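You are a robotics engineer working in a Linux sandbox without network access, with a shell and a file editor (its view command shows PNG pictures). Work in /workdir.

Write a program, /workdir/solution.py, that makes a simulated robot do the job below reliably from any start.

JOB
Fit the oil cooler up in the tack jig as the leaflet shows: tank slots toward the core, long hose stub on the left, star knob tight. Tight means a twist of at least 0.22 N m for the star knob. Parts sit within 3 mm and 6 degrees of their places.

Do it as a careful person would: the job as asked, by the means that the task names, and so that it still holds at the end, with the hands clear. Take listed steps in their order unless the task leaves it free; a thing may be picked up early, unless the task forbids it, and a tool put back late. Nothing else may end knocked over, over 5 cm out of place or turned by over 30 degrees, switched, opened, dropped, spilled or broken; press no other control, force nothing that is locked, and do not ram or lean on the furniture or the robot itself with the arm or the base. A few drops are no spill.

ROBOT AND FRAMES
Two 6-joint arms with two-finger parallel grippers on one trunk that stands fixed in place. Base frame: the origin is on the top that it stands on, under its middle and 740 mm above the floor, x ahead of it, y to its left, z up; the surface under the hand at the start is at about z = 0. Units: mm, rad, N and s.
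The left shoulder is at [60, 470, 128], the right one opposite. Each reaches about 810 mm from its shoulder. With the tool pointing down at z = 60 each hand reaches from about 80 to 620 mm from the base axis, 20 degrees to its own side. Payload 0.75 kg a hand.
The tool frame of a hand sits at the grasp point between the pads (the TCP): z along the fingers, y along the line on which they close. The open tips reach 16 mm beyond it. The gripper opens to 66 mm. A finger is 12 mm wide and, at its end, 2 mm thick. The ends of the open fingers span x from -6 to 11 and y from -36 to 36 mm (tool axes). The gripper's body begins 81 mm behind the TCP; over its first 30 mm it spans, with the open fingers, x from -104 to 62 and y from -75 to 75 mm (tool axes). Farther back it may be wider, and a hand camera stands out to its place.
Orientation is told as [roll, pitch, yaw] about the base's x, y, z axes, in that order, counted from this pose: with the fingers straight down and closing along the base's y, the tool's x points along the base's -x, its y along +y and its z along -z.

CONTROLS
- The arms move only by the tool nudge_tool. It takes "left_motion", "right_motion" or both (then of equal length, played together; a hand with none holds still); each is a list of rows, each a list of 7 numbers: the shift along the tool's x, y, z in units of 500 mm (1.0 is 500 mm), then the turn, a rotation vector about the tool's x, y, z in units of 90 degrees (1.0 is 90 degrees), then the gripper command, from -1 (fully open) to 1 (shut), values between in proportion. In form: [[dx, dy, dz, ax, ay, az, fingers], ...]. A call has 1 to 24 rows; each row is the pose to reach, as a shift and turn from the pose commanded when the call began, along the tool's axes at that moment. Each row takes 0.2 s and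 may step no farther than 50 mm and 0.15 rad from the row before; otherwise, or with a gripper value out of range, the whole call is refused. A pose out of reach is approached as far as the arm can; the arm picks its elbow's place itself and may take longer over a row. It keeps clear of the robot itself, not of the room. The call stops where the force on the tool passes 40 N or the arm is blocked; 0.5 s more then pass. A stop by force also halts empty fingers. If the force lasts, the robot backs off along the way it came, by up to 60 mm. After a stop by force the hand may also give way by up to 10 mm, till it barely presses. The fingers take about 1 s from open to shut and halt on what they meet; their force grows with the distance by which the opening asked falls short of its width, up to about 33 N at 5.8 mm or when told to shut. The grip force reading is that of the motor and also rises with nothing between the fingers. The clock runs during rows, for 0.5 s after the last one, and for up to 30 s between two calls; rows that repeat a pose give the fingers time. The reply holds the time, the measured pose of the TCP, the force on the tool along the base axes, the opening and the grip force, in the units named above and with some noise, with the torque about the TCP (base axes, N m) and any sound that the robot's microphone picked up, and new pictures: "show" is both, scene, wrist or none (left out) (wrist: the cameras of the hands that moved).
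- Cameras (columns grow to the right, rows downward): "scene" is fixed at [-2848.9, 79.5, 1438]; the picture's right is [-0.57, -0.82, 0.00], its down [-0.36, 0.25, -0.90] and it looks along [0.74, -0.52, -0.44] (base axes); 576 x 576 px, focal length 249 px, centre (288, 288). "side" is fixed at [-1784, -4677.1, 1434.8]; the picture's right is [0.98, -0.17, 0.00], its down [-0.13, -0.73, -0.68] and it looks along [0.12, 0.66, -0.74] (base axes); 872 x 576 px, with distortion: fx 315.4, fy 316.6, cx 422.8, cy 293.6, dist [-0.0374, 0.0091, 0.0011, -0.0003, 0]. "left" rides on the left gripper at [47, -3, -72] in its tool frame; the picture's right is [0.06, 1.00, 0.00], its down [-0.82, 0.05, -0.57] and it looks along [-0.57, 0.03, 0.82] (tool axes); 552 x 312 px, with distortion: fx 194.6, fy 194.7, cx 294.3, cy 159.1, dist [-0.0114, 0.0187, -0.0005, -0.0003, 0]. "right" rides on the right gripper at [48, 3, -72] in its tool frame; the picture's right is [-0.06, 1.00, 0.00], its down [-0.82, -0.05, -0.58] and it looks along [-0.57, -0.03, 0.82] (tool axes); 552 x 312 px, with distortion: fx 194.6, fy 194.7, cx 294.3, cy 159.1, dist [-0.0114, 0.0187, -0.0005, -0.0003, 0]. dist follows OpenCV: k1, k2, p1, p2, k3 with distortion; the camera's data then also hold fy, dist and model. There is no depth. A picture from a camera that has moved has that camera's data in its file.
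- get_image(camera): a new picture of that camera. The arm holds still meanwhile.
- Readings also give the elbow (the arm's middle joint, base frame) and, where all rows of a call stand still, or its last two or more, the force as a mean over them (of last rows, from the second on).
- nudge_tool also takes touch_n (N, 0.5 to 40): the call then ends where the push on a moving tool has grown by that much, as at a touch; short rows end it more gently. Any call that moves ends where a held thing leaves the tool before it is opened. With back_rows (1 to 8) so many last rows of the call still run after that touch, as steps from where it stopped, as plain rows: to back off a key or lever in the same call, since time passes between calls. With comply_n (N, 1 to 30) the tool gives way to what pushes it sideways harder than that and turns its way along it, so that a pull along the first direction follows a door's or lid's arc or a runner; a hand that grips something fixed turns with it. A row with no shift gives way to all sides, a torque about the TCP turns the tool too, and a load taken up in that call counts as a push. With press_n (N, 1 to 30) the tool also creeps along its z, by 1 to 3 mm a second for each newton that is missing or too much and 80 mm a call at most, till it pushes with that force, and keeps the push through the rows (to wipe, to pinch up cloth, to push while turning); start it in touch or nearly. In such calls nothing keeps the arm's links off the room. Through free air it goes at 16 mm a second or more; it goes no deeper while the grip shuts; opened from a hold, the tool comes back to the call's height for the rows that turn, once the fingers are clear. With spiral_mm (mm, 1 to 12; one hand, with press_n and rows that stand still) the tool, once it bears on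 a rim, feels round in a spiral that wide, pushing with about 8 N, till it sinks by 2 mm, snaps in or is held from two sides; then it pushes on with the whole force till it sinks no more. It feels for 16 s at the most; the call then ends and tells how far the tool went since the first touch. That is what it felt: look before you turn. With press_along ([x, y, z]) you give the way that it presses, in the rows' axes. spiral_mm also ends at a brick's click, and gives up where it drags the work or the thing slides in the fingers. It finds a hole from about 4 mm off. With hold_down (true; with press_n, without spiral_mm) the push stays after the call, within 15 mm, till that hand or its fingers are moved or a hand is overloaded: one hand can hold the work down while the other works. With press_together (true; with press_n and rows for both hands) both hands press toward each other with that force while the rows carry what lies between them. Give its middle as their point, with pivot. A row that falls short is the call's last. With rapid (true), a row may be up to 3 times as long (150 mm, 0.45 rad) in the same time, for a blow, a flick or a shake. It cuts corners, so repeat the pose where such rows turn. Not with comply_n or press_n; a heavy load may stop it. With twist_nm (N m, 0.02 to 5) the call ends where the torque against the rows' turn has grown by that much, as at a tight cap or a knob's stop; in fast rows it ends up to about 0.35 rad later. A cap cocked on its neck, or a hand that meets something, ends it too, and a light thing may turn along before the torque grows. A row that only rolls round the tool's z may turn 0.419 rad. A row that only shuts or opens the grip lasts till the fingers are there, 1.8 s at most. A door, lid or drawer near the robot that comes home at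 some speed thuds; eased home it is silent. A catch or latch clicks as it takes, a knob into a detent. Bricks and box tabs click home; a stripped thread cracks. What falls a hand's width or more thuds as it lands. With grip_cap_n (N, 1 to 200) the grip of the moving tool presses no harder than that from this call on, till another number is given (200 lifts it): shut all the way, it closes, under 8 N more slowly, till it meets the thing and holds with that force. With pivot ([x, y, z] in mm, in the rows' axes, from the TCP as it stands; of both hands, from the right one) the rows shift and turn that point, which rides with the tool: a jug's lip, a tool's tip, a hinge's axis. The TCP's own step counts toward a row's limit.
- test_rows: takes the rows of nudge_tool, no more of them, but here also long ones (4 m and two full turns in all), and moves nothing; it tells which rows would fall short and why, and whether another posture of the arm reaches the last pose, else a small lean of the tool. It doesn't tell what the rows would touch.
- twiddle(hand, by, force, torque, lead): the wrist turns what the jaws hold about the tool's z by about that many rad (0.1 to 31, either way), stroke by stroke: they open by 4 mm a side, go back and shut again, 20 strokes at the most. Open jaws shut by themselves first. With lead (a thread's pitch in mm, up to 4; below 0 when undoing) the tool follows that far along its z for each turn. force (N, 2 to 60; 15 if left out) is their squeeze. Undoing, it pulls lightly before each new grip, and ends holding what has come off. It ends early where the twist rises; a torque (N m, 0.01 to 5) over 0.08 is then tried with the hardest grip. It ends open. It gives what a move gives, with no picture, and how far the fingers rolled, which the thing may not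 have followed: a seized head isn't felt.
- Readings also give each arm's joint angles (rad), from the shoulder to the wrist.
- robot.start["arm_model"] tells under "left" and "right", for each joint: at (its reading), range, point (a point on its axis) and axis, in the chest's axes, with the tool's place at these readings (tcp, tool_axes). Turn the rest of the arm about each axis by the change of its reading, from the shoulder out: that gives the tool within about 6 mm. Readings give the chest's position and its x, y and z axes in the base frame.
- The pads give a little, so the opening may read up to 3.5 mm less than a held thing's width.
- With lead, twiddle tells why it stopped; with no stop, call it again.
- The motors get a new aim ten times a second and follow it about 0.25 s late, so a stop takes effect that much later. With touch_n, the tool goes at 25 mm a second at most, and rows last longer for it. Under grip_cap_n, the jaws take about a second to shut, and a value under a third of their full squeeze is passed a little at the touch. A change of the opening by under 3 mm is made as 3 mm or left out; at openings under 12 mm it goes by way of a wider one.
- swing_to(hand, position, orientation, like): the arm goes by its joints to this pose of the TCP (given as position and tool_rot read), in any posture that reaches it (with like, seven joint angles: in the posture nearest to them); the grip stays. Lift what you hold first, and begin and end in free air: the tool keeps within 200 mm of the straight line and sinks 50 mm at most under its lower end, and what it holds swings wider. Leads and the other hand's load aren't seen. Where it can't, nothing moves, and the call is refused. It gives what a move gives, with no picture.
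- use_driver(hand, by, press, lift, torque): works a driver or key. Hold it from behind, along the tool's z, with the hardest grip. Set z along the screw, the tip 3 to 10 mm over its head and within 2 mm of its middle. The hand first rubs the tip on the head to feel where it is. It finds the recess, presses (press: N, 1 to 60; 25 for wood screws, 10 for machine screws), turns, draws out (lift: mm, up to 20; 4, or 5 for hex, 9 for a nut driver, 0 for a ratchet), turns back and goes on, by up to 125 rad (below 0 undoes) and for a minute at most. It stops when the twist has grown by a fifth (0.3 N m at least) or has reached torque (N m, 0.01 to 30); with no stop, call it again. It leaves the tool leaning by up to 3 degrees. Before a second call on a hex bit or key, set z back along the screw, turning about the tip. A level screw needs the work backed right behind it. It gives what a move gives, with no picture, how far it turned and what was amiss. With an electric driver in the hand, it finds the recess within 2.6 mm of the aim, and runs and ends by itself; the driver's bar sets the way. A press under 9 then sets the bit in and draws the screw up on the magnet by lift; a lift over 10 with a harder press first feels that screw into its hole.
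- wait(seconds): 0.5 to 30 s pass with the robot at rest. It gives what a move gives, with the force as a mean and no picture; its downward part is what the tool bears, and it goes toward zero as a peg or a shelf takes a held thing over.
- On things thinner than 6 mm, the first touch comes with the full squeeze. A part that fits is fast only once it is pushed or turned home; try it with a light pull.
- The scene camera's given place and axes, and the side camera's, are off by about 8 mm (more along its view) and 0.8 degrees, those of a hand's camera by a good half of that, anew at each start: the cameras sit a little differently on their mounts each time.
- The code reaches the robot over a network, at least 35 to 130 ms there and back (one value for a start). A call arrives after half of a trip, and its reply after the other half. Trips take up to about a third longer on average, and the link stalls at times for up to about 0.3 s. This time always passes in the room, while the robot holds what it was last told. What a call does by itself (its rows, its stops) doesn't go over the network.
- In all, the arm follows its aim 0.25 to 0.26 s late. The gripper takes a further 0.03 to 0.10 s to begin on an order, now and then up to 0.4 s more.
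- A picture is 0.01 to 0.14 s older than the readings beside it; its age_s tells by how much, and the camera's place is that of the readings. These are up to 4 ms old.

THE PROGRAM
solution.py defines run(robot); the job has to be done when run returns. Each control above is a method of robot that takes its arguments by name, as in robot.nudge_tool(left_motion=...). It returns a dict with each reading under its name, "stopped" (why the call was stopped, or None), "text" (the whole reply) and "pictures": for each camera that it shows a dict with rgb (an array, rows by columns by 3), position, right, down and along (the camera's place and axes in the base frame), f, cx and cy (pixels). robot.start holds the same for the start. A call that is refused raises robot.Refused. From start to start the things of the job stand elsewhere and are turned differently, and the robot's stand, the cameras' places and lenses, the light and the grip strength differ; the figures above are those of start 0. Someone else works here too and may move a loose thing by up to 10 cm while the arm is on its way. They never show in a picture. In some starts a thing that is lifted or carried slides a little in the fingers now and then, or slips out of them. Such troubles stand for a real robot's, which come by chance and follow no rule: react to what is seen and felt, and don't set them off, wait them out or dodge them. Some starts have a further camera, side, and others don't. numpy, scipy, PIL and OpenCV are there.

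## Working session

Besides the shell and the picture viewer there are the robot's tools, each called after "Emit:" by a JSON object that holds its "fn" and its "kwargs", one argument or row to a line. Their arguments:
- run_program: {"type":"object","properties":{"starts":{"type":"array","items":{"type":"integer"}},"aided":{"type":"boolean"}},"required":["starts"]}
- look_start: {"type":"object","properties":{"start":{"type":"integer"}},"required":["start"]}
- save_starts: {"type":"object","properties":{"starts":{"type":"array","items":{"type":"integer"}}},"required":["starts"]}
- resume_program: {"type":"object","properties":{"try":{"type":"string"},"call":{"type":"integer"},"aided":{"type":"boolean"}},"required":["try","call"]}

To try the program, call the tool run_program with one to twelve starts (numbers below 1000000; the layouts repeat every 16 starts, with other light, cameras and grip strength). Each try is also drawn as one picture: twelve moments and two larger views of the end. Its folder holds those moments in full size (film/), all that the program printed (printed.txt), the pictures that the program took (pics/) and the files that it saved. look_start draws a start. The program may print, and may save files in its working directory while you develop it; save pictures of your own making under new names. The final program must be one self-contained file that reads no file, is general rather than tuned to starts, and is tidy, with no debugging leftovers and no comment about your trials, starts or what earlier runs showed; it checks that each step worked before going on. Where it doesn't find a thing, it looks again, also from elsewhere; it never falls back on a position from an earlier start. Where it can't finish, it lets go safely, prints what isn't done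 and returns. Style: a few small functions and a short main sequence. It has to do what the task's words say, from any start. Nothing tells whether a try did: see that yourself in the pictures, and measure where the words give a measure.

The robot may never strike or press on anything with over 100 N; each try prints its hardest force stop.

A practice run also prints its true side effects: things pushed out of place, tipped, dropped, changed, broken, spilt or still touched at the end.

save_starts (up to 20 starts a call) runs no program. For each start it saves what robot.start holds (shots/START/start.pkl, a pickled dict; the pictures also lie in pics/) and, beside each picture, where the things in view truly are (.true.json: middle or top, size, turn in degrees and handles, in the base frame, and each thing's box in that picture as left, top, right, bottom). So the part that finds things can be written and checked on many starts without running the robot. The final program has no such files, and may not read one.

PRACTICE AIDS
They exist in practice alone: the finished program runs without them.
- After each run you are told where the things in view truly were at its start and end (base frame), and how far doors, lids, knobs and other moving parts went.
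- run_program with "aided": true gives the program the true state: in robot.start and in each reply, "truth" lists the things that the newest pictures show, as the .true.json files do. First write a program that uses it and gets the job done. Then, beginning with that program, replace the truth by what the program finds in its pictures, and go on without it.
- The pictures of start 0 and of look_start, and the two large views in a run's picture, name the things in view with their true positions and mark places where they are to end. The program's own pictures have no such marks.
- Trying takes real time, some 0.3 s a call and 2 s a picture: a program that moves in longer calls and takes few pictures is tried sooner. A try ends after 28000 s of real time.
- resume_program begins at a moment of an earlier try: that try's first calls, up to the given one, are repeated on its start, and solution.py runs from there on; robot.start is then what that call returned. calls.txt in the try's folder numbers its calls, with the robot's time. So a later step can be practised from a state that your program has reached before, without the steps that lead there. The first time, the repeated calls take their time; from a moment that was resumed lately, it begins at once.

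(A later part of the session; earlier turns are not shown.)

```bash
cd /workdir && cat src/f_actions.py
```

```text
# ---------------------------------------------------------------- taking and setting down

HOVER = 5.0


def find(view, kind, expected, spread, others):
    """A part's fit near the expected pose.  A round part keeps the turn that it had."""
    fit = locate([view], kind.shape, expected, spread, others)
    return fit._replace(pose=fit.pose @ turn(2, -offset(expected, fit.pose)[5] * (kind.turns > 6)))


def park(bench, arm):
    home = outlook(arm, *SURVEY[-1])
    if arm.elbow < 0.3:
        arm.swing(arm.solve(home) + arm.trim)       # an arm that is stretched out straight may bend the wrong way
    if apart(arm.tool, home) > 40 or arm.above(home) < -40:
        arm.go([*arm.route(home, bench.things()), arm.solve(home) + arm.trim])


def travel(bench, arm, T):
    park(bench, bench.arms[arm is bench.arms[0]])
    arm.settle(T, arm.route(T, bench.things()))
    note('  route',arm.last_route) #D


def spot(bench, view, part):
    """Checks that a part lies where it was seen, and corrects its pose."""
    spread = 4, 4, 0.6 if part.kind.righting else 2, 0.008, 0.008, 0.008 + 5 / norm(part.kind.shape.corners[0, :2])
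    fit = find(view, part.kind, part.pose, spread, bench.things(part))
    note('spot',part.kind.name,view.arm.side,'q',fit.quality,round(fit.seen),'moved',dg(offset(part.pose,fit.pose)),'at',fit.pose[:3,3],true_pose(fit.pose)) #D
    shown(view,(part.kind.shape,fit.pose,bench.things(part))) #D
    if fit.quality < 0.24 or apart(fit.pose, part.pose) > 10:
        raise Trouble("the %s is not where it was seen" % part.kind.name)
    part.pose = fit.pose


def stripes(view, T, x, bottom):
    """How strongly a tank's wall at x shows the slots' stripes, from this height up."""
    y, z = np.meshgrid(np.arange(-9, 10, 3.0), np.arange(bottom, 62, 1.5))
    profile = np.log(view.sample(view.pixels(apply(T, np.dstack([np.full_like(y, x), y, z])))).mean((1, 2)) + 10)
    profile -= np.polyval(np.polyfit(z[:, 0], profile, 2), z[:, 0])
    return abs(np.mean(np.exp(2j * np.pi * z[:, 0] / 12) * profile))


def read_slots(bench, tank):
    """Looks at a tank's near wall and into it at its far wall, and turns its model so that the slots are at -x."""
    options, obstacles = [], bench.things()
    for arm, spin in product(bench.arms, (np.eye(4), turn(2, np.pi))):
        wanted = level(tank.pose) @ spin @ shift(55, 0, 130) @ turn(2, np.pi) @ DOWN
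        T = arm.raised(wanted, 130)
        options.append((strain(arm, T) + cramp(arm, T, 10, FULL_OPENING, obstacles) + apart(T, wanted), arm, spin, T))
    if not cheapest_first(options):
        raise Trouble("no hand can look at the tank")
    _, arm, spin, T = cheapest_first(options)[0]
    tank.pose, arm.grip = tank.pose @ spin, FULL_OPENING
    travel(bench, arm, T)
    view = arm.look()
    spot(bench, view, tank)
    near, far = stripes(view, tank.pose, 18.3, 14), stripes(view, tank.pose, -15.3, 38)
    tank.pose, tank.sure = tank.pose @ turn(2, np.pi * (near > far)), True
    note('SLOTS',near,far,'yaw',np.degrees(heading(tank.pose)),true_pose(tank.pose)) #D


def look_closely(bench, place, height):
    """Pictures of a place on the table from three sides, as low as there is room above this height."""
    arm, views, obstacles = min(bench.arms, key=lambda arm: norm(arm.shoulder - place[:3, 3])), [], bench.things()
    x, y, _ = place[:3, 3] - arm.shoulder
    for yaw in np.arctan2(y, x) + np.array([-1.9, 0, 1.9]):
        for z in height + np.array([55, 95, 135]):
            T, arm.grip = arm.raised(place @ turn(2, yaw) @ shift(-30) @ DOWN, z), FULL_OPENING
            if strain(arm, T) < np.inf and cramp(arm, T, 10, FULL_OPENING, obstacles) < 3:
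                travel(bench, arm, T)
                views.append(arm.look())
                break
    return views


def recheck(bench, views, doubtful):
    """Looks closely at the doubtful parts and at whatever else is new on the table, since a part may have fallen."""
    kinds, guesses = bench.unfound(*doubtful), [(0, part.kind, part.pose) for part in doubtful]
    places = patches(bench.bare & (cover(views, bench.things(*doubtful)) > 0.7))
    note('strays',*[T[:2,3] for T in places]) #D
    places += [shift(*part.pose[:2, 3]) for part in doubtful if all(apart(part.pose, T) > 20 for T in places)]
    for place in sorted(places, key=lambda T: apart(T, bench.last_held))[:3 * len(kinds)]:
        close = look_closely(bench, place, max(30, *(kind.levels[-1] for kind in kinds)))
        note('  place',place[:2,3],len(close),true_pose(place)) #D
        guesses += [guess for kind in kinds for guess in close_guesses(close, kind, place)]
    bench.loose = [part for part in bench.loose if part not in doubtful]
    bench.adopt(guesses)


def look_in_jig(bench, place, height):
    """Close pictures of a place in the jig, each with its camera's pose taken from the jig."""
    views = look_closely(bench, shift(*place[:2, 3]), height)
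    note('  look',place[:3,3],len(views),true_pose(place)) #D
    for view in views:
        view.camera = sight(view, bench.work(), CAMERA).pose
    return views


def jig_finds(bench, views, kind):
    """How a part may rest in the jig: in its seat or above it, or where the survey's views show the base changed."""
    seat, work, height = bench.seat(), bench.work(), kind.levels[-1]
    close = look_in_jig(bench, seat, seat[2, 3] + kind.depth + height)
    above = [shift(z=z) @ seat for z in np.linspace(0, kind.depth, 3)]
    yield from (guess for guess in close_fit(close, kind, above, LEANING, work) if guess[2][2, 3] > seat[2, 3] - 3)
    if seat[2, 3] > 50:
        yield from close_guesses(close, kind, shift(*seat[:2, 3], 98), work)
    changed = (-1 if kind is KNOB else 1) * contrast(views, bench.jig, work) > 0.4
    cv2.imwrite('c%04d.png'%len(NOTES),(128+128*contrast(views, bench.jig, work)).clip(0,255)[60:200,150:400].astype(np.uint8)) #D
    for place in sorted(patches(changed), key=lambda T: apart(T, bench.last_held))[:3]:
        yield from close_guesses(look_in_jig(bench, place, 12 + max(30, height)), kind, shift(z=12) @ place, work)


def search_jig(bench, views, kind):
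    """Looks for a part that has fallen in the jig.  If it has gone right into its seat, it counts as fitted."""
    bench.loose.append(Part(kind, shift(z=kind.depth) @ bench.seat()))      # the hand keeps clear of this
    guesses = sorted(jig_finds(bench, views, kind), key=lambda guess: -guess[0])
    bench.loose.pop()
    for _, form, T in guesses[:1]:
        seated = form is kind is not TANK and misfit(kind, bench.seat(), T) < 2.2
        note('ON JIG',round(np.degrees(form.righting)),seated,misfit(kind, bench.seat(), T),T[:3,3],true_pose(T)) #D
        (bench.fitted if seated else bench.loose).append(Part(form, T))


def close_on(bench, arm, part, grip):
    """Looks at the part from above, comes down round it and closes the fingers on it."""
    kind, lift = part.kind, lift_for(part.kind)
    arm.grip, arm.tried = kind.width + PLAY, arm.tried + [part.pose @ grip]
    travel(bench, arm, shift(z=lift) @ part.pose @ grip)
    for _ in range(3):
        spot(bench, arm.look(), part)
        above = shift(z=lift) @ part.pose @ grip
        note('  err',dg(offset(above,arm.tool)),'trim',(arm.trim*1000).round()) #D
        if norm(offset(above, arm.tool)[:3]) < 2.5:
            break
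        arm.settle(above)
    goal = part.pose @ grip
    arm.sink(above, lift, 4)
    if 1.5 < arm.above(goal) < 11:
        arm.sink(goal, arm.above(goal), 4)
    note('  down err',dg(offset(goal,arm.tool))) #D
    if arm.above(goal) > 4:
        raise Trouble("the fingers do not get down beside the " + kind.name)
    arm.set_grip(0)
    note('  width',arm.opening,kind.width,dg(offset(goal,arm.tool))) #D
    if not arm.holds(kind) or arm.above(goal) > 5:
        raise Trouble("the fingers did not close round the " + kind.name)


def take(bench, plan):
    arm, part = plan.arm, plan.part
    part.pose = part.pose @ plan.spin
    close_on(bench, arm, part, plan.grip)
    bench.loose.remove(part)
    bench.last_held = part.pose
    part.pose, part.grip, arm.load = inv(arm.tool) @ part.pose, plan.grip, part


def check_load(arm):
    """Takes a picture and finds in it how the part sits in the hand, where it can slide along the fingers' faces."""
    view, load = arm.look(), arm.load
    shape = load.kind.shape.at(inv(load.grip))
    expected = arm.tool @ motion(offset(inv(load.pose), load.grip) * (1, 0, 1, 0, 1, 0))
    fit, slid = refine([view], shape, expected, expected, IN_HAND), locate([view], shape, expected, SLID)
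    note('  held q',fit.quality,slid.quality,round(fit.seen),dg(offset(expected,(slid if slid.quality>fit.quality+.04 else fit).pose)),'w',arm.opening) #D
    load.pose = inv(arm.tool) @ (slid if slid.quality > fit.quality + 0.04 else fit).pose @ inv(load.grip)
    return view


def observe(bench, arm):
    """The held part's true pose, from a picture of it and of the jig."""
    view = check_load(arm)
    scene = sight(view, bench.work(), CAMERA, arm.cargo)
    NOTES[-1]+=' scene q %.2f %d %s'%(scene.quality,scene.seen,dg(offset(arm.tool,scene.pose@inv(arm.mount)))) #D
    shown(view,(arm.load.kind.shape,arm.tool@arm.load.pose),(bench.work(),view.camera@inv(scene.pose),arm.load.shape.at(arm.tool))) #D
    est(bench,arm.load.kind,scene.pose@inv(arm.mount)@arm.load.pose) #D
    if scene.quality < 0.28:
        raise Trouble("the jig is not where it was seen")
    return scene.pose @ inv(arm.mount) @ arm.load.pose


def let_go(arm, kind):
    arm.load = None
    arm.set_grip(kind.width + 9)
    arm.rise(10, 20, *[lift_for(kind) + 5] * 3)


def put_down(bench, arm, T):
    part, above = arm.load, shift(z=12) @ T
    arm.tried.append(T @ inv(part.pose))
    travel(bench, arm, shift(z=12) @ above @ inv(part.pose))
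    check_load(arm)
    arm.settle(above @ inv(part.pose))
    arm.sink(above @ inv(part.pose), 15, 3.2)
    part.pose = shift(*(arm.tool @ part.pose - T)[:2, 3]) @ T
    bench.loose.append(part)
    let_go(arm, part.kind)


def shove(bench, part):
    """Pushes a low part toward more room with the shut fingertips: from one of its sides, or a lid from its hole."""
    if not part.kind.righting and part.pose[2, 3] + part.kind.levels[-1] > 30:
        return
    hole, obstacles, options = part.kind.name == LID.name, bench.things(part), []
    kind = part.kind._replace(grip=(0, part.kind.grip[1] if hole else 2.5))
    outline = part.shape.edges[:, :3] + (0, 0, 20 * part.on_jig)
    away = max(circle(0, 0, 0, 30), key=lambda step: obstacles.gap(outline + step))
    for arm, side, flip, tilt in product(bench.arms, range(4), (-1, 1), TILTS[:5]):
        reach = 0 if hole else kind.shape.corners[-1, side % 2] + 8 + 0.4 * kind.levels[-1]
        start = reach * (level(part.pose) @ turn(2, side * np.pi / 2))[:3, 0]
        T = part.pose @ grip_pose(kind, (side + flip) * np.pi / 2, tilt)
        path = [shift(*step) @ T for step in np.linspace(start, away, 12)]
        if start @ away <= 8 * reach:
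            options.append((sum(strain(arm, P) + cramp(arm, P, 40, 0, obstacles) for P in path[::3]), arm, path))
    for _, arm, path in cheapest_first(options)[:1]:
        arm.grip, above = 0, shift(z=40) @ path[0]
        note('DRAG',arm.side,away,path[0][:3,3],path[0][:3,2]) #D
        travel(bench, arm, above)
        arm.look()
        arm.settle(above)
        arm.look()
        arm.sink(above, 41, 4)
        note('  down err',dg(offset(path[0],arm.tool))) #D
        arm.go([arm.solve(P) + arm.trim for P in path])
        arm.rise(10, 40)


def stand_up(bench, part):
    """Turns a fallen part toward upright.  A tank's foot is the end that lies nearer to where it was taken before."""
    if part.kind.name == TANK.name and (inv(part.pose) @ bench.last_held)[0, 3] > 0:
        part.pose = part.pose @ turn(2, np.pi)
    plans = righting_plans(bench, part)
    if not plans:
        shove(bench, part)
    for plan in plans:
        note('PLAN stand',part.kind.name,round(np.degrees(part.kind.righting)),plan.arm.side,plan.cost,'tilt %.0f'%np.degrees(np.arcsin(-plan.grip[2,0])),plan.goal[:3,3]) #D
        take(bench, plan)
        put_down(bench, plan.arm, plan.goal)


def align(bench, arm, target):
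    """Moves the held part to the target, looking after each move.  Returns the hand's pose for that."""
    for moves in range(6):
        seen = observe(bench, arm)
        error, T = offset(target, seen), arm.tool @ arm.load.pose @ inv(seen) @ target @ inv(arm.load.pose)
        if moves: note('align',arm.load.kind.name,dg(error),'trim',(arm.trim*1000).round()) #D
        if moves == 5 or (norm(error[:2]) < 0.9 and abs(error[2]) < 2.5 and norm(error[3:]) < 0.025):
            return T
        arm.settle(T)


def misfit(kind, seat, T):
    """How far a part at T is out of its seat: beside it, or above it with the highest corner of its foot."""
    return max(apart(seat, T), apply(inv(seat) @ T, kind.shape.corners * (1, 1, 0))[:, 2].max())


def inspect(bench, arm, part):
    """Corrects the pose of a part in the jig that lies under the hand.  Returns whether it is seen there."""
    view = arm.look()
    view.camera = sight(view, bench.work(part), CAMERA, part.shape + arm.cargo).pose
    fit = find(view, part.kind, part.pose, IN_SEAT, bench.work(part) + arm.cargo)
    shown(view,(part.kind.shape,fit.pose,bench.work(part)+arm.cargo),(bench.work(part),np.eye(4),part.kind.shape.at(fit.pose)+arm.cargo)) #D
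    if arm.load: note('  below',part.kind.name,fit.quality,round(fit.seen),dg(offset(part.pose,fit.pose))) #D
    part.pose = fit.pose
    part.q = fit.quality #D
    return fit.quality > 0.16


def insert(bench, arm):
    """Sets the held part into the next seat and returns its pose there."""
    kind = arm.load.kind
    height, miss = kind.depth + HOVER, np.zeros(2)
    for _ in range(3):
        travel(bench, arm, bench.seat() @ shift(16 * (kind is TANK), 0, height + 15) @ inv(arm.load.pose))
        if kind in STACKED:
            inspect(bench, arm, bench.fitted[-2])
        seat = bench.seat()
        arm.sink(align(bench, arm, seat @ shift(*-miss, height)), height + 3.5, 2.6)
        seen = observe(bench, arm)
        note('SEATED',kind.name,dg(offset(seat,seen)),misfit(kind,seat,seen),true_pose(seen)) #D
        if misfit(kind, seat, seen) > 2.2 and kind not in STACKED:
            arm.feel_in()
            seen = observe(bench, arm)
            note('FELT',kind.name,dg(offset(seat,seen)),misfit(kind,seat,seen),true_pose(seen)) #D
        if misfit(kind, seat, seen) < 3:
            return seen
        miss = (miss + 0.6 * offset(seat, seen)[:2]).clip(-1, 1)
        arm.rise(*np.linspace(0, height + 10, 6))
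    raise Trouble("the %s does not go into its seat" % kind.name)


# ---------------------------------------------------------------- the star knob

TIGHT = 0.45                    # as the wrist reads it, with its own friction


def stroke(arm, course):
    """Rolls the hand along the course, and on in small steps once the twist rises.  Returns whether it is tight."""
    if arm.play([course(2.6)], 1.6, twist_nm=0.15):
        for _ in range(20):
            arm.play([course(inverse(arm.shoulder, arm.aim)[5] + 0.04)] * 2)
            note('   tighten',arm.joints[5],arm.twist) #D
            if arm.twist > TIGHT or arm.joints[5] > 2.9:
                break
    return arm.twist > TIGHT


def screw_down(arm, knob, grip):
    """Turns the knob, which the fingers hold on the stud, stroke by stroke till it is tight."""
    start, turned = knob.pose, -arm.joints[5]

    def course(roll):
        drop = min(PITCH * (turned + roll) / (2 * np.pi) + 1.5, THREAD)
        return np.r_[(arm.solve(shift(z=-drop) @ start @ grip) + arm.trim)[:5], roll]

    for _ in range(12):
        tight, roll = stroke(arm, course), arm.joints[5]
        angle = turned + roll
        knob.pose = shift(z=-min(PITCH * angle / (2 * np.pi), THREAD)) @ start @ turn(2, -angle)
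        note('turned',angle,'twist',arm.twist,'w',arm.opening,arm.tool[:3,3],true_pose(arm.tool)) #D
        if not arm.holds(KNOB):
            raise Trouble("the fingers have slipped off the star knob")
        if tight:
            return
        arm.set_grip(KNOB.width + PLAY + 4)
        back = np.pi / 3 * ((roll + 2.7) // (np.pi / 3))
        turned += back
        arm.play([course(roll - back)], 2.5)
        arm.set_grip(0)
    raise Trouble("the star knob does not get tight")
```

```bash
cd /workdir && cat src/g_main.py; cat x_hover.py; cat build.py
```

```text
# ---------------------------------------------------------------- the job

ATTEMPTS = 16


def clear_hands(bench):
    """Sets down what a hand still holds and lifts the open hands away."""
    for arm in bench.arms:
        if arm.cornered:
            arm.back_off()
        if arm.load:
            T = free_spot(bench, arm.load.kind, [(arm, inv(arm.load.pose))], arm.tool, bench.things())
            if T is None:
                raise Trouble("there is no room for the " + arm.load.kind.name)
            put_down(bench, arm, T)
        if arm.grip == 0:
            bench.last_held = arm.tool
            arm.set_grip(arm.opening + 9)
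        park(bench, arm)
        arm.swing(arm.joints + arm.trim)        # after a move that fell short, the command is not known


def look_round(bench, variation):
    """Finds the jig and the loose parts.  After a trouble, it doubts the next part and any that has moved."""
    views = [view for arm in bench.arms for view in bench.survey(arm, variation)]
    if bench.jig is None:
        bench.get_bearings(views)
        bench.find_parts(views)
        bench.bare = cover(views, bench.things()) < 0.6
    else:
        trusted = [part for part in bench.loose if part.kind not in bench.missing[:1]]
        bench.follow_jig(views)
        bench.find_parts(views)
        recheck(bench, views, [part for part in bench.loose if not any(map(part.matches, trusted))])
        if any(kind in bench.unfound() for kind in bench.missing[:1]):
            search_jig(bench, views, bench.missing[0])


def ready_parts(bench, kind):
    """The loose parts of this kind, or the one in the jig.  They have to stand, and a tank's slots to be seen."""
    parts = sorted((part for part in bench.loose if part.kind.name == kind.name), key=lambda part: part.kind is kind)
    parts = [part for part in parts if part.on_jig] or parts
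    if not parts:
        raise Trouble("the %s is not found" % kind.name)
    if bench.setbacks % 6 == 5:
        shove(bench, parts[0])
        raise Trouble("the %s could not be taken where it lay" % kind.name)
    if parts[0].kind is not kind:
        stand_up(bench, parts[0])
        raise Trouble("the %s had fallen over" % kind.name)
    for tank in [part for part in parts if not part.sure]:
        read_slots(bench, tank)
    return parts


def fetch(bench, kind):
    """Takes a part of this kind, by way of a free spot if need be.  Returns the arm that holds it."""
    seat, parts = bench.seat(), ready_parts(bench, kind)
    for _ in range(3):
        plan = choose(bench, parts, seat)
        if not plan:
            shove(bench, parts[0])
            raise Trouble("there was no room to take the " + kind.name)
        note('PLAN',kind.name,plan.arm.side,plan.cost,'tilt %.0f'%np.degrees(np.arcsin(-plan.grip[2,0])),plan.goal[:3,3]) #D
        take(bench, plan)
        if plan.goal is seat:
            return plan.arm
        put_down(bench, plan.arm, plan.goal)
    raise Trouble("no hand can bring the %s to the jig" % kind.name)


def fit_part(bench, kind):
    """Fits a part of this kind in the next seat and checks that it stays there."""
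    arm = fetch(bench, kind)
    part = arm.load
    part.pose = insert(bench, arm)
    let_go(arm, kind)
    seat = bench.seat() #D
    seen = inspect(bench, arm, part)
    note('FINAL',kind.name,'q',part.q,dg(offset(seat,part.pose)),misfit(kind,seat,part.pose),true_pose(part.pose)) #D
    if not seen or misfit(kind, bench.seat(), part.pose) > 3.5:
        raise Trouble("the %s has not stayed in its seat" % kind.name)
    bench.fitted, bench.setbacks = bench.fitted + [part], 0


def tighten(bench):
    """Screws the star knob down and checks that it bears on the strap."""
    knob, grip = bench.fitted[-1], grip_pose(KNOB)
    arm = min(bench.arms, key=lambda arm: norm(arm.shoulder - knob.pose[:3, 3]))
    alike = [shift(z=knob.pose[2, 3]) @ level(knob.pose) @ turn(2, k * np.pi / 3) for k in range(6)]
    knob.pose = min(alike, key=lambda T: abs(arm.solve(T @ grip)[5] + 2.2))
    close_on(bench, arm, knob, grip)
    screw_down(arm, knob, grip)
    let_go(arm, KNOB)
    seen = inspect(bench, arm, knob)
    note('FINAL','tight q',knob.q,dg(offset(bench.seat(-1)@shift(z=-THREAD),knob.pose)),true_pose(knob.pose)) #D
    if not seen or knob.pose[2, 3] > bench.seat(-1)[2, 3] - THREAD / 2:
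        raise Trouble("the star knob is not down on the strap")


def run(robot):
    bench, tight = Bench(robot), False
    for attempt in range(ATTEMPTS + 1):
        try:
            clear_hands(bench)
            if tight or attempt == ATTEMPTS:
                break
            look_round(bench, attempt)
            for kind in bench.missing:
                fit_part(bench, kind)
            tighten(bench)
            tight = True
        except (Trouble, robot.Refused) as trouble:
            print("Trouble: %s." % trouble)
            bench.setbacks += 1
            note('TROUBLE',trouble) #D
    undone = ["fitting a " + kind.name for kind in bench.missing] + ["tightening the star knob"]
    print("The oil cooler is fitted up and the star knob is tight." if tight else "Not done: %s." % ", ".join(undone))
# practice: the whole job, with some parts dropped on purpose over their seats
ATTEMPTS=60
_insert=insert;STATE={}
def insert(b,arm):
    if not STATE:
        seed=int(abs(b.jig[0,3])*1000);STATE['rng']=np.random.default_rng(seed)
        core=[p for p in b.loose if p.kind is CORE][0].pose[:2,3]
        STATE['steps']=set(min(SETS.items(),key=lambda kv:norm(core-kv[0]))[1])
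    kind=arm.load.kind;rng=STATE['rng'];k=len(b.fitted)
    if k in STATE['steps']:
        STATE['steps'].remove(k);d=np.r_[rng.normal(size=2)*2.5,rng.uniform(0,8)]
        travel(b,arm,b.seat()@shift(16*(kind is TANK),0,kind.depth+20)@shift(*d)@inv(arm.load.pose))
        arm.load=None;b.last_held=arm.tool;arm.set_grip(kind.width+16);arm.rise(20,40);arm.look()
        note('DROPPED',k,kind.name,d.round(1),[(t['centre'],t['yaw'],t['tilt']) for t in LOG[-1][2]['truth'] if kind.name.split()[-1] in t['name']]);print(NOTES[-1])
        raise Trouble('dropped on purpose')
    return _insert(b,arm)
_look_round=look_round
def look_round(b,v):
    if b.setbacks>3: raise RuntimeError('stuck')
    n=len(b.fitted);_look_round(b,v)
    if len(b.fitted)>n: b.setbacks=0
_fit_part=fit_part
def fit_part(b,kind):
    _fit_part(b,kind)
    if not STATE['steps'] and kind is not KNOB: raise SystemError('all drops done')
SETS={(556,378):[2,5,7,9],(407,500):[1,6,8,10],(495,425):[3,4]}
run=dev(run)
import glob,sys
src=''.join(open(f).read() for f in sorted(glob.glob('/workdir/src/*.py')))
open('/workdir/prog.py','w').write(src)
blob=''
if len(sys.argv)>2:
    import pickle,base64,zlib
    blob='BLOB=%r\n'%base64.b64encode(zlib.compress(pickle.dumps(pickle.load(open(glob.glob('/workdir/runs/%s*/states.pkl'%sys.argv[2])[0],'rb'))[int(sys.argv[3])])))
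if len(sys.argv)>1:
    if sys.argv[1]=='final': open('/workdir/solution.py','w').write(''.join(l for l in src.splitlines(True) if not l.rstrip().endswith('#D')))
    else: open('/workdir/solution.py','w').write(src+'\n\n'+open('/workdir/devtail.py').read()+blob+open(sys.argv[1]).read())
```

```bash
cd /workdir && cat src/b_vision.py
```

```text
# ---------------------------------------------------------------- fitting models to pictures

Fit = namedtuple("Fit", "pose quality seen information")


class View:
    """A picture of a hand's camera, with the arm's joint readings and the part that the fingers leave free."""

    def __init__(self, arm, picture):
        self.arm, self.joints, self.opening = arm, arm.joints, arm.opening
        self.image = picture["rgb"] * np.float32(100 / max(np.median(picture["rgb"][:120]), 40))
        self.focal = np.array([picture["f"], picture["fy"]])
        self.centre = np.array([picture["cx"], picture["cy"]]) - 0.5
        self.distortion = picture["dist"]
        self.update()

    def update(self):
        """Takes the camera's pose and the fingers' place in the picture from the arm's calibration."""
        self.camera = self.arm.true(self.joints) @ self.arm.mount
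        self.free = np.ones(self.image.shape[:2], np.uint8)
        outline = np.array([(-1.1, -0.2, 13.7), (8.8, -0.2, 13.7), (8.8, 1.7, 13.7), (18.5, 23, -35), (22, 22, -43)])
        for side in (1, -1):
            corners = np.vstack([(-23, 6, -46), outline]) + (0, self.opening / 2, 0)
            uv = self.project(apply(inv(self.arm.mount), corners * (1, side, 1)))
            uv = np.vstack([uv, uv[-1] + (side * 500, 0), (uv[-1, 0] + side * 500, 999), uv[0] + 5 * (uv[0] - uv[1])])
            cv2.fillPoly(self.free, [uv.round().astype(np.int32)], 0)
        self.free = cv2.erode(self.free, np.ones((7, 7), np.uint8))

    def project(self, points):
        """Pixels of points that are given in the camera's frame."""
        x, y = (points[..., k] / np.maximum(points[..., 2], 1) for k in (0, 1))
        k1, k2, p1, p2 = self.distortion[:4]
        r = np.minimum(x * x + y * y, 6)
        scale = 1 + k1 * r + k2 * r * r + 2 * p1 * y + 2 * p2 * x
        return np.stack([x * scale + p2 * r, y * scale + p1 * r], -1) * self.focal + self.centre

    def pixels(self, points):
        return self.project(apply(inv(self.camera), points))

    def sample(self, uv, image=None):
        uv = uv.astype(np.float32)
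        return cv2.remap(self.image if image is None else image, uv[..., 0], uv[..., 1],
                         cv2.INTER_CUBIC if image is None else cv2.INTER_NEAREST)

    def cells(self, uv):
        """The rows and columns nearest to these pixels."""
        return tuple(uv[..., k].clip(0, self.free.shape[1 - k] - 1).round().astype(int) for k in (1, 0))

    def shows(self, uv, before_fingers=False):
        inside = ((uv > 4) & (uv < np.subtract(self.free.shape[::-1], 5))).all(-1)
        return inside & ((self.free[self.cells(uv)] > 0) | before_fingers)

    @cached_property
    def edge_maps(self):
        """For eight directions, how clearly each pixel lies near an edge with that normal."""
        strength, angle = edge_field(cv2.GaussianBlur(self.image, (0, 0), 0.7))
        energies = (strength * np.maximum(2 * np.cos(angle - k * np.pi / 4) - 1, 0) for k in range(8))
        return np.array([cv2.GaussianBlur(e / (e + 36), (0, 0), 1.4) for e in energies])

    def visible(self, shape, T, others):
        """The shape's visible edge points, with their pixels, their normals in the picture and their weights."""
        to_camera, eye = inv(self.camera) @ T, (inv(T) @ self.camera)[:3, 3]
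        edges, sight = shape.edges, shape.edges[:, :3] - eye
        edges = edges[abs((edges[:, 6:9] * sight).sum(1)) < 0.195 * norm(sight, axis=1)]
        inside = apply(to_camera, edges[:, :3])
        between = abs(apply(self.arm.mount, inside)[:, 1]) < self.opening / 2 + 1.5
        edges = edges[self.shows(self.project(inside), between) & (inside[:, 2] > 15)]
        edges = edges[~shape.hides(eye, edges[:, :3]) & ~others.hides(self.camera[:3, 3], apply(T, edges[:, :3]))]
        uv = self.project(apply(to_camera, edges[:, :3]))
        along = self.project(apply(to_camera, edges[:, :3] + edges[:, 3:6])) - uv
        length = norm(along, axis=1) + 1e-9
        return edges[:, :3], uv, along[:, ::-1] * (1, -1) / length[:, None], edges[:, 9] * np.minimum(length, 1)

    def match(self, shape, T, others, reach):
        """For each visible point: how its pixel follows the pose, how far off the edge is, and two weights."""
        points, uv, normal, weight = self.visible(shape, T, others)
        if not len(points):
            return np.zeros((0, 9))
        steps = np.arange(-reach - 1, reach + 1.1, 0.5)
        across = uv[:, None] + steps[:, None] * normal[:, None]
        profile = sum(self.sample(across + k * normal[:, None, ::-1] * (1, -1)) for k in (-1, 0, 1)) / 3
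        slope, steps = norm(profile[:, 2:] - profile[:, :-2], axis=2), steps[2:-2]
        a, b, c = slope[:, :-2], slope[:, 1:-1], slope[:, 2:]
        peaks = b * (b >= a) * (b > c)
        best = np.arange(len(b)), (peaks * np.exp(-(steps / reach) ** 2)).argmax(1)
        error = steps[best[1]] + 0.25 * (a - c)[best] / np.minimum((a - 2 * b + c)[best], -1e-6)
        to_camera = inv(self.camera) @ T
        inside = apply(to_camera, points)
        pull = normal * self.focal / inside[:, 2:]
        pull = np.c_[pull, -(pull * inside[:, :2]).sum(1) / inside[:, 2]] @ to_camera[:3, :3]
        clear = peaks[best] ** 2 / (peaks[best] ** 2 + 100)
        return np.c_[pull, np.cross(points, pull), error * (clear > 0), weight * clear, weight]

    def score(self, shape, T, others, changes):
        """How well the shape's edges meet the picture's after each of the changes of its pose."""
        points, _, normal, weight = self.visible(shape, T, others)
        every = slice(None, None, len(points) // 250 + 1)
        direction = (np.arctan2(normal[every, 1], normal[every, 0]) * 8 / np.pi).round().astype(int) % 8
        moved = (inv(self.camera) @ T @ changes).astype(np.float32)
        inside = points[every].astype(np.float32) @ moved[:, :3, :3].transpose(0, 2, 1) + moved[:, None, :3, 3]
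        return self.edge_maps[(direction, *self.cells(self.project(inside)))] @ weight[every]


def edge_field(image):
    """The energy of the colour gradient and twice its direction."""
    gx, gy = cv2.Sobel(image, -1, 1, 0) / 8, cv2.Sobel(image, -1, 0, 1) / 8
    return cv2.cartToPolar((gx * gx - gy * gy).sum(2), 2 * (gx * gy).sum(2))


def refine(views, shape, T, expected, spread, others=Shape(), reaches=(4, 3, 2, 2)):
    """Moves the shape from T onto the edges; spread tells how far it may be from the expected pose."""
    prior = np.diag(np.array(spread, float) ** -2)
    for reach in reaches:
        rows = np.vstack([view.match(shape, T, others, reach) for view in views])
        slopes, error, step = rows[:, :6], rows[:, 6], np.zeros(6)
        for _ in range(4):
            weight = rows[:, 7] / (1 + ((error - slopes @ step) / (0.3 * reach)) ** 2) ** 2
            information = slopes.T @ (slopes * weight[:, None])
            step = solve(information + prior, slopes.T @ (weight * error) - prior @ offset(expected, T))
        T = T @ motion(step)
    return Fit(T, weight.sum() / (rows[:, 8].sum() + 3), rows[:, 8].sum(), information)


def merit(fit):
    return fit.quality ** 2 * fit.seen


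def locate(views, shape, expected, spread, others=Shape()):
    """The best fit of the shape, searched for coarsely and then finely within the spread round the expected pose."""
    def score(changes):
        return sum(view.score(shape, expected, others, motions(changes.reshape(-1, 6))) for view in views)

    draws = np.random.default_rng(0).normal(size=(3000, 6)) * spread
    fine = draws[np.argsort(-score(draws))[:20], None] + 0.15 * draws[:100]
    scores = score(fine).reshape(20, 100)
    best = fine[range(20), scores.argmax(1)][np.argsort(-scores.max(1))[:3]]
    fits = [refine(views, shape, T, expected, spread, others) for T in (expected, *expected @ motions(best))]
    return max(fits, key=merit)


def sight(view, shape, spread, others=Shape()):
    """The camera's true pose, from a shape whose place in the base frame is known."""
    fit = locate([view], shape.at(inv(view.camera)), view.camera, spread, others)
    return fit._replace(pose=view.camera @ inv(fit.pose) @ view.camera)


# ---------------------------------------------------------------- searching the table

CELL = 2.0
TABLE = np.stack(np.mgrid[-30:680:CELL, -500:600:CELL, 0:1], -1)[:, :, 0]


def from_above(view, z):
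    """The picture as laid on the level plane at height z, and how well it shows each cell."""
    points = (TABLE + (0, 0, z)).astype(np.float32)
    uv, rays = view.pixels(points), points - view.camera[:3, 3].astype(np.float32)
    steepness = -rays[..., 2] / norm(rays, axis=2)
    return view.sample(uv), (view.shows(uv) * (steepness - 0.5).clip(0, 0.3)).astype(np.float32)


def edge_plan(views, z):
    """The edges on which the views agree at height z, as two maps: cosine and sine of twice their direction."""
    total, count = 0, 0.1
    for view in views:
        image, weight = from_above(view, z)
        energy, angle = edge_field(image)
        strength = weight * energy / (energy + 25)
        total, count = total + np.dstack([strength * np.cos(angle), strength * np.sin(angle)]), count + weight
    return cv2.GaussianBlur(total / count[..., None], (0, 0), 0.7)


def cover(views, known):
    """For each cell that no known thing takes up, how far the views agree that its colour is not the table's."""
    total, count = 0, 0.1
    for view in views:
        image, weight = from_above(view, 10)
        warmth = (image[..., 0] - image[..., 2]) / (image[..., 0] + image[..., 2] + 10)
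        usual = np.median(warmth[weight > 0])
        total, count = total + weight * (3 * abs(warmth - usual) / max(usual, 0.1) - 0.6).clip(0, 1), count + weight
    covered = total / count
    covered[covered > 0.5] *= ~known.covers(TABLE[covered > 0.5] + (0, 0, 8), 6)
    return covered


def contrast(views, jig, work):
    """For each free cell of the jig's base, how much brighter than the rest of the base the views show it."""
    points, total, count = (TABLE + (0, 0, 18)).reshape(-1, 3), 0, 0.1
    free = box(-42, 87, -152, 152, 0, 30).at(jig).covers(points, 0) & ~work.covers(points, 4)
    free = free.reshape(TABLE.shape[:2])
    for view in views:
        image, weight = from_above(view, 18)
        light, weight = np.log(image[..., 0].clip(0) + 10), weight * free
        weight[free] *= ~work.hides(view.camera[:3, 3], TABLE[free] + (0, 0, 13))
        if weight.any():
            total, count = total + weight * (light - np.median(light[weight > 0])).clip(-1, 1), count + weight
    return total / count


def patches(cells):
    """The places of the patches that these cells form, leaving out the tiny ones."""
    _, _, sizes, middles = cv2.connectedComponentsWithStats(cells.astype(np.uint8))
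    return [shift(*TABLE[round(i), round(j)]) for (j, i), size in zip(middles[1:], sizes[1:, -1]) if size > 40]


def candidates(plans, shape, yaws, count):
    """The poses on the table, with their scores, at which the shape's level edges fit the edge plans best."""
    level = abs(shape.edges[:, 5]) < 0.1
    layers = [Shape(shape.edges[level & (abs(shape.edges[:, 2] - z) < 1.2)]) for z in plans]
    half, scores = int(norm(shape.edges[:, :2], axis=1).max() / CELL) + 1, []
    for yaw in yaws:
        score = 0
        for layer, plan in zip(layers, plans.values()):
            edges, kernel = layer.at(turn(2, yaw)).edges, np.zeros((2 * half + 1, 2 * half + 1, 2), np.float32)
            angle, cells = 2 * np.arctan2(-edges[:, 4], edges[:, 3]), (edges[:, :2] / CELL + half).round().astype(int)
            np.add.at(kernel, tuple(cells.T), np.c_[np.cos(angle), np.sin(angle)] * edges[:, 9:])
            score += sum(cv2.filter2D(plan[..., k], -1, kernel[..., k]) for k in (0, 1))
        scores.append(score / np.float32(union(layers).edges[:, 9].sum()))
    best, which = np.max(scores, 0), np.argmax(scores, 0)
    peaks = np.argwhere(best == cv2.dilate(best, np.ones((15, 15))))
    peaks = peaks[np.argsort(-best[tuple(peaks.T)])[:count]]
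    return [(best[i, j], shift(*TABLE[i, j]) @ turn(2, yaws[which[i, j]])) for i, j in peaks]
```

```bash
cd /workdir && cat src/e_plan.py; sed -n 150,285p src/a_geometry.py
```

```text
# ---------------------------------------------------------------- choosing the hand and the grip

# spin: a turn that leaves the part alike.  grip: the tool's pose on the part.  goal: where the part is set down.
Plan = namedtuple("Plan", "cost arm part spin grip goal")
PLAY = 14.0         # by how much the fingers open wider than the part
RELAY = 40          # the cost of setting a part down and taking it again
TILTS = 0, -15, 15, -28, 28, -40, 40, -52, 52       # degrees


def grip_pose(kind, side=0.0, tilt=0.0, along=0.0):
    """The tool's pose in the part's frame.  With no side turn, the camera is toward the part's x."""
    return (shift(kind.grip[0] + along, 0, kind.grip[1] + abs(tilt) / 15) @ turn(2, np.pi + side)
            @ turn(1, np.radians(tilt)) @ DOWN @ shift(-PAD, 0, -TIP))


def lift_for(kind):
    """How far above its grip the hand has its fingertips well clear of the part."""
    return kind.levels[-1] - kind.grip[1] + 20


def strain(arm, T):
    """How awkward a pose is for the arm: stretched, wound up, tilted or tried before.  It cannot cross the trunk."""
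    q = arm.solve(T)
    if not arm.reaches(T) or (arm.sign * q[0] < -1.43 and norm(T[:2, 3] - arm.shoulder[:2]) > 420):
        return np.inf
    again = sum(norm(T[:3, 3] - P[:3, 3]) < 15 and norm(T[:3, :3] - P[:3, :3]) < 0.2 for P in arm.tried)
    return 30 * max(1.1 - q[2], 0) + abs(q[5]) + np.degrees(np.arccos(min(-T[2, 2], 1))) / 2 + 10 * again ** 2


def cramp(arm, T, rise, opening, obstacles):
    """How cramped the hand is while it comes down to T, by the obstacles and by the arm's own foot."""
    poses, points = [shift(z=z) @ T for z in np.linspace(0, rise, 3)], apply(T, hand_points(opening))
    if not all(map(arm.reaches, poses)) or points[:, 2].min() < -1:
        return np.inf
    gap = min(obstacles.gap(points + (0, 0, z)) for z in np.linspace(0, rise, 3))
    inroad = max(145 - norm(points - (*arm.shoulder[:2], 10), axis=1).min(), 0)
    return 30 / gap + 1.5 * inroad if gap > 2 else np.inf


def pick_cost(arm, kind, T, obstacles):
    return strain(arm, T) + cramp(arm, T, lift_for(kind), kind.width + PLAY + 3, obstacles)


def cheapest_first(options):
    return sorted((option for option in options if option[0] < np.inf), key=lambda option: option[0])


def seat_grips(bench, kind, seat):
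    """The hands and grips with which a part of this kind can be set on the seat, each with its cost."""
    tilts, places = (0,) if kind is KNOB else (0, -12, 12), (24, -24) if kind is CORE else (0,)
    grips = [grip_pose(kind, 0, *choice) for choice in product(tilts, places)]
    obstacles = bench.things(*(part for part in bench.loose if part.on_jig))

    def cost(arm, T):
        return 2 * (strain(arm, T) + cramp(arm, T, kind.depth + 20, kind.width + 6, obstacles))

    return cheapest_first((cost(arm, seat @ grip), arm, grip) for arm, grip in product(bench.arms, grips))


def direct_plans(part, seat, grips, obstacles):
    for (cost, arm, grip), k in product(grips, range(part.kind.turns)):
        spin = turn(2, 2 * np.pi * k / part.kind.turns)
        cost += pick_cost(arm, part.kind, part.pose @ spin @ grip, obstacles) + apart(part.pose, seat) / 30
        yield Plan(cost, arm, part, spin, grip, seat)


def free_spot(bench, kind, hands, near, obstacles, rest=np.eye(4)):
    """The handiest pose beside the jig in which each of the arms, with its grip, can hold a part; or None."""
    spots = [bench.jig @ shift(x, y) @ turn(2, k * np.pi / 4) @ rest
             for x, y, k in product((-130, -95, 140, 175, 210), np.arange(-240, 241, 40), range(8))]
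    costs = [sum(strain(arm, T @ grip) for arm, grip in hands) + apart(T, near) / 30 for T in spots]
    for _, T in cheapest_first(zip(costs, spots)):
        if obstacles.gap(apply(T, kind.shape.edges[:, :3])) > 25 and all(
                cramp(arm, T @ grip, 120, kind.width + PLAY, obstacles) < 2 for arm, grip in hands):
            return T
    return None


def relay_plans(bench, part, seat, seat_grip):
    """The way to set the part down on a free spot from which it can be taken straight to the seat."""
    kind, obstacles = part.kind, bench.things(part)
    sides = max(kind.turns, 2 if kind in (CORE, STRAP, *FALLEN) else 4)
    grips = [grip_pose(kind, 2 * np.pi * k / sides, tilt) for k in range(sides) for tilt in TILTS]
    picks = [(pick_cost(arm, kind, part.pose @ grip, obstacles), arm, grip) for arm, grip in product(bench.arms, grips)]
    for cost, arm, grip in cheapest_first(picks):
        T = free_spot(bench, kind, [(arm, grip), seat_grip[1:]], seat, obstacles)
        if T is not None:
            return [Plan(cost + seat_grip[0] + RELAY, arm, part, np.eye(4), grip, T)]
    return []


def righting_plans(bench, part):
    """The moves that turn a fallen part toward upright.  If that is too awkward where it lies, it is moved first."""
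    kind, obstacles, rest, plans = part.kind, bench.things(part), turn(1, -part.kind.righting), []
    rest = shift(z=-apply(rest, kind.shape.edges[:, :3])[:, 2].min()) @ rest
    for arm, grip in product(bench.arms, (grip_pose(kind, np.pi, 44), grip_pose(kind, 0, -46))):
        goal = free_spot(bench, kind, [(arm, grip)], part.pose, obstacles, rest)
        plans += [] if goal is None else direct_plans(part, goal, [(0, arm, grip)], obstacles)
    for plan in sorted(plans, key=lambda plan: (plan.cost, norm(plan.arm.shoulder - part.pose[:3, 3]))):
        moves = [] if plan.cost < 2 * RELAY else relay_plans(bench, part, part.pose, (0, plan.arm, plan.grip))
        if moves or plan.cost < np.inf:
            return moves + [plan]
    return []


def choose(bench, parts, seat):
    """The cheapest way to bring one of these parts to the seat, or else to a spot on the way; or None."""
    grips = seat_grips(bench, parts[0].kind, seat)
    plans = cheapest_first(plan for part in parts for plan in direct_plans(part, seat, grips, bench.things(part)))
    if grips and all(plan.cost > grips[0][0] + RELAY for plan in plans):
        plans += [plan for part in parts for plan in relay_plans(bench, part, seat, grips[0])]
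    return min(plans, key=lambda plan: plan.cost, default=None)

def rect(x0, x1, y0, y1, z):
    return np.array([[x0, y0, z], [x1, y0, z], [x1, y1, z], [x0, y1, z]], float)


def circle(x, y, z, radius, angles=np.arange(12) * np.pi / 6):
    return np.c_[x + radius * np.cos(angles), y + radius * np.sin(angles), np.full(len(angles), z)]


def ring(x, y, z, radius, weight=1.0, start=0.0, sweep=2 * np.pi):
    count = max(2, round(max(radius / 2, 1.6) * sweep))
    angles = start + (np.arange(count) + 0.5) * sweep / count
    return Shape(np.c_[circle(x, y, z, radius, angles), circle(0, 0, 0, 1, angles + np.pi / 2),
                       np.tile([0, 0, 0, weight], (count, 1))])


def solid(*corners):
    return Shape(solids=[np.unique(ConvexHull(np.vstack(corners)).equations.round(6), axis=0)])


def prism(lower, upper, top=1.0, side=0.0, bottom=0.0):
    sides = union(line(a, b, side) for a, b in zip(lower, upper))
    return loop(upper, top) + sides + loop(lower, bottom) + solid(lower, upper)


def box(x0, x1, y0, y1, z0, z1, *weights):
    return prism(rect(x0, x1, y0, y1, z0), rect(x0, x1, y0, y1, z1), *weights)


def rod(x, y, z0, z1, radius, weight=1.0):
    sides = union(line((x, y, z0) + radius * n, (x, y, z1) + radius * n, weight, n)
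                  for n in circle(0, 0, 0, 1, np.arange(16) * np.pi / 8))
    return sides + solid(circle(x, y, z0, radius), circle(x, y, z1, radius))


def jig_shape():
    """The jig, with its origin on the table under the core's middle, y along the core and x toward the post."""
    shape = box(-45, 90, -155, 155, 0, 11.8, 1, 0, 0.3) + box(60.4, 79.8, -13.7, 13.7, 12, 98, 1, 0.5, 0.3)
    shape += rod(42, 0, 12, 121, 4, 0.4) + ring(42, 0, 122.5, 3) + rod(70, 0, 98, 110, 3) + ring(70, 0, 112.4, 1.6)
    profile = [(20.7, 12), (34.5, 12), (34.5, 38.1), (24.7, 38.1), (20.7, 32.2)]
    for a, b in product((1, -1), repeat=2):
        shape += prism(*(np.array([(a * x, b * y, z) for x, z in profile]) for y in (40.2, 63.9)), 1, 1, 1)
        shape += rod(a * 11, b * 133, 12, 22, 3, 0.5) + ring(a * 11, b * 133, 24.3, 1.6, 0.5)
    return shape


def knob_shape():
    lobe = ring(14.9, 0, 27, 4.95, 0.7, -1.4, 2.8) + ring(0, 0, 27, 15.2, 0.7, 0.36, 0.33)
    lobe += ring(14.9, 0, 14.8, 6, 1, -1.7, 3.4) + rod(15, 0, 15.3, 25.5, 5.3, 0)
    lobes = union(lobe.at(turn(2, k * np.pi / 3)) for k in range(6))
    return lobes + ring(0, 0, 27, 4.35, 2) + rod(0, 0, 24, 27, 15.2, 0) + rod(0, 0, 0, 24, 10, 0)


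def finger_shape(opening):
    """The outline of both fingers in the tool's frame."""
    shape = Shape()
    for side in (1, -1):
        def at(x, y, z):
            return x, side * (opening / 2 + y), z
        shape += line(at(8.8, 1.7, 13.7), at(17.5, 21.1, -30)) + line(at(-1.1, -0.2, 13.7), at(-18.9, 4.8, -35))
        shape += line(at(8.8, -0.2, 13.7), at(-1.1, -0.2, 13.7), 3)
    return shape


@lru_cache
def hand_points(opening):
    """Points on the outside of the hand, in the tool's frame."""
    def skin(near, far, spacing):
        rims = [np.vstack([np.linspace(a, b, int(np.ptp(far, axis=0).max() / spacing) + 2)
                           for a, b in zip(corners, np.roll(corners, -1, 0))]) for corners in (near, far)]
        return np.vstack(np.linspace(*rims, int((near[0, 2] - far[0, 2]) / spacing) + 2))
    finger = np.vstack([skin(rect(-3, 9, 0, 2.5, TIP), rect(-21, 21, 0, 25, -40), 6),
                        skin(rect(-21, 21, 0, 25, -40), rect(-26, 26, 0, 25, -81), 9)]) + (0, opening / 2, 0)
    body = [(-32, 32, -75, 75, -81, -115), (-104, -32, -28, 28, -92, -140), (32, 62, -20, 20, -62, -110)]
    return np.vstack([finger, finger * (1, -1, 1)]
                     + [skin(rect(*b[:4], b[4]), rect(*b[:4], b[5]), 12) for b in body])


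TIP, PAD = 15.0, 3.5        # the fingertips' middle along the tool's z and x
JIG = jig_shape()
LEAFLET = line((0, -210, 0), (0, 210, 0)) + solid(rect(0, 195, -212, 212, 0), rect(85, 105, -212, 212, 267))
ROBOT = rod(0, 0, 0, 600, 68, 0) + rod(60, 470, 0, 30, 105, 0) + rod(60, -470, 0, 30, 105, 0)
CLUTTER = solid(rect(-200, 900, -900, 900, 0), rect(-200, 900, -900, 900, 65))      # room for things not seen

# levels: heights of the clearest edges.  turns: how many ways round it fits.  width, grip: between the fingers,
# and the fingertips' x and z on it.  depth: how far it goes down from the first touch to its seat.
# righting: for a part that has fallen over, how far a hand turns it back toward upright in one go.
Kind = namedtuple("Kind", "name levels turns width grip depth shape righting", defaults=[0])
FOOT = Kind("foot plate", (3.7, 16), 1, 33.4, (-13, 7.7), 12.3,
            box(-31, 31, -20, 20, 0, 3.7) + ring(21, 11, 3.7, 3.7, 2) + ring(21, -11, 3.7, 3.7, 2)
            + box(-27.7, 1.6, -16.7, 16.7, 3.7, 13.7, 0.3)
            + prism(rect(-27.7, 1.6, -16.7, 16.7, 13.7), rect(-26.3, 0.2, -15.3, 15.3, 16.1)))
CORE = Kind("core", (86,), 2, 40, (0, 72), 26, box(-79.7, 79.7, -19.9, 19.9, 0, 86, 1, 0.3, 0.3))
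TANK = Kind("tank", (76,), 1, 40, (0, 58), 12,
            box(-18, 18, -19.9, 19.9, 0, 76, 1, 0.3, 0.4)
            + union(loop(rect(-15.2, 15.2, -17.2, 17.2, z)) for z in (0, 76)))
LID = Kind("lid", (12,), 2, 40, (0, 8), 6,
           box(-18.1, 18.1, -19.8, 19.8, 6, 12, 1, 0, 0.2) + ring(0, 0, 12, 9.75) + box(-15, 15, -17, 17, 0, 6, 0))
STUB = Kind("long hose stub", (44,), 12, 18.8, (0, 28), 8,
            ring(0, 0, 44, 6.15) + ring(0, 0, 44, 9.05) + rod(0, 0, 11, 43, 9.6, 0.3)
            + ring(0, 0, 10.2, 13.15) + rod(0, 0, 8, 10.2, 13, 0) + rod(0, 0, 0, 8, 9.4, 0))
BOSS = Kind("short boss", (24,), 12, 26, (0, 12), 8,
            ring(0, 0, 24, 6.1) + ring(0, 0, 24, 12.1) + rod(0, 0, 8, 23.5, 13, 0.2)
            + ring(0, 0, 8, 13, 0.2) + rod(0, 0, 0, 8, 9.4, 0))
STRAP = Kind("strap", (10,), 1, 26, (0, 2.5), 24.5,
             box(-47, 47, -13, 13, 0, 10, 1, 0.3, 0.5) + ring(9, 0, 10, 4.75, 2) + ring(37, 0, 10, 3.75, 2))
KNOB = Kind("star knob", (27,), 6, 38, (PAD, 13), 7, knob_shape())
STACKED = LID, STUB, BOSS       # these sit in another part, which can shift and rock


def fallen(kind, shape, angle, spin, righting, width, grip):
    """The kind as it rests after a fall: spun about its axis, then tipped toward x; the angles are in degrees."""
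    rest = turn(1, np.radians(angle)) @ turn(2, np.radians(spin)) @ shift(z=-kind.levels[-1] / 2)
    heights = apply(rest, shape.edges[:, :3])[:, 2]
    return Kind(kind.name, (np.ptp(heights),), kind.turns if angle == 180 else 1, width, grip, 0,
                shape.at(shift(z=-heights.min()) @ rest), np.radians(righting))


def fallen_kinds():
    """The ways in which the parts may rest after a fall, with the edges that show then."""
    foot = FOOT.shape + loop(rect(-31, 31, -20, 20, 0)) + ring(21, 11, 0, 3.7, 2) + ring(21, -11, 0, 3.7, 2)
    lid = box(-18.1, 18.1, -19.8, 19.8, 6, 12, 0.3, 0, 1) + ring(0, 0, 6, 9.75, 0.5)
    lid += union(loop(rect(-x, x, -x - 1.7, x + 1.7, 0), 2) for x in (12.1, 13.7))
    spigot = ring(0, 0, 0, 6.1) + ring(0, 0, 0, 8.3) + rod(0, 0, 2, 8, 9.4) + ring(0, 0, 8, 13)
    stub, boss = STUB.shape + spigot + rod(0, 0, 11, 43, 9.6, 0.7), BOSS.shape + spigot + rod(0, 0, 8, 23.5, 13, 0.8)
    knob = KNOB.shape + ring(0, 0, 0, 9.7) + ring(0, 0, 0, 4.2) + rod(0, 0, 0, 15, 10)
    knob += union(rod(x, y, 16, 26, 5.8, 0.5) for x, y, _ in circle(0, 0, 0, 15)[::2])
    return [fallen(FOOT, foot, 180, 0, 118, 40, (14, 6)), fallen(LID, lid, 180, 0, 106, 40, (6, 1.5)),
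            fallen(TANK, TANK.shape, 90, 0, 90, 40, (14, 15)), fallen(TANK, TANK.shape, 90, 90, 90, 36, (14, 17)),
            fallen(STUB, stub, 96, 0, 96, 19, (5, 6)), fallen(STUB, stub, 180, 0, 100, 19, (-2, 7)),
            fallen(BOSS, boss, 59, 0, 59, 26, (2, 8)), fallen(BOSS, boss, 90, 0, 90, 26, (1, 7)),
            fallen(BOSS, boss, 180, 0, 100, 26, (0, 4)), fallen(KNOB, knob, 59, 90, 59, 41, (3, 12)),
            fallen(KNOB, knob, 90, 90, 90, 41, (3, 12)), fallen(KNOB, knob, 180, 90, 100, 41, (-2, 2))]


FALLEN = fallen_kinds()
```

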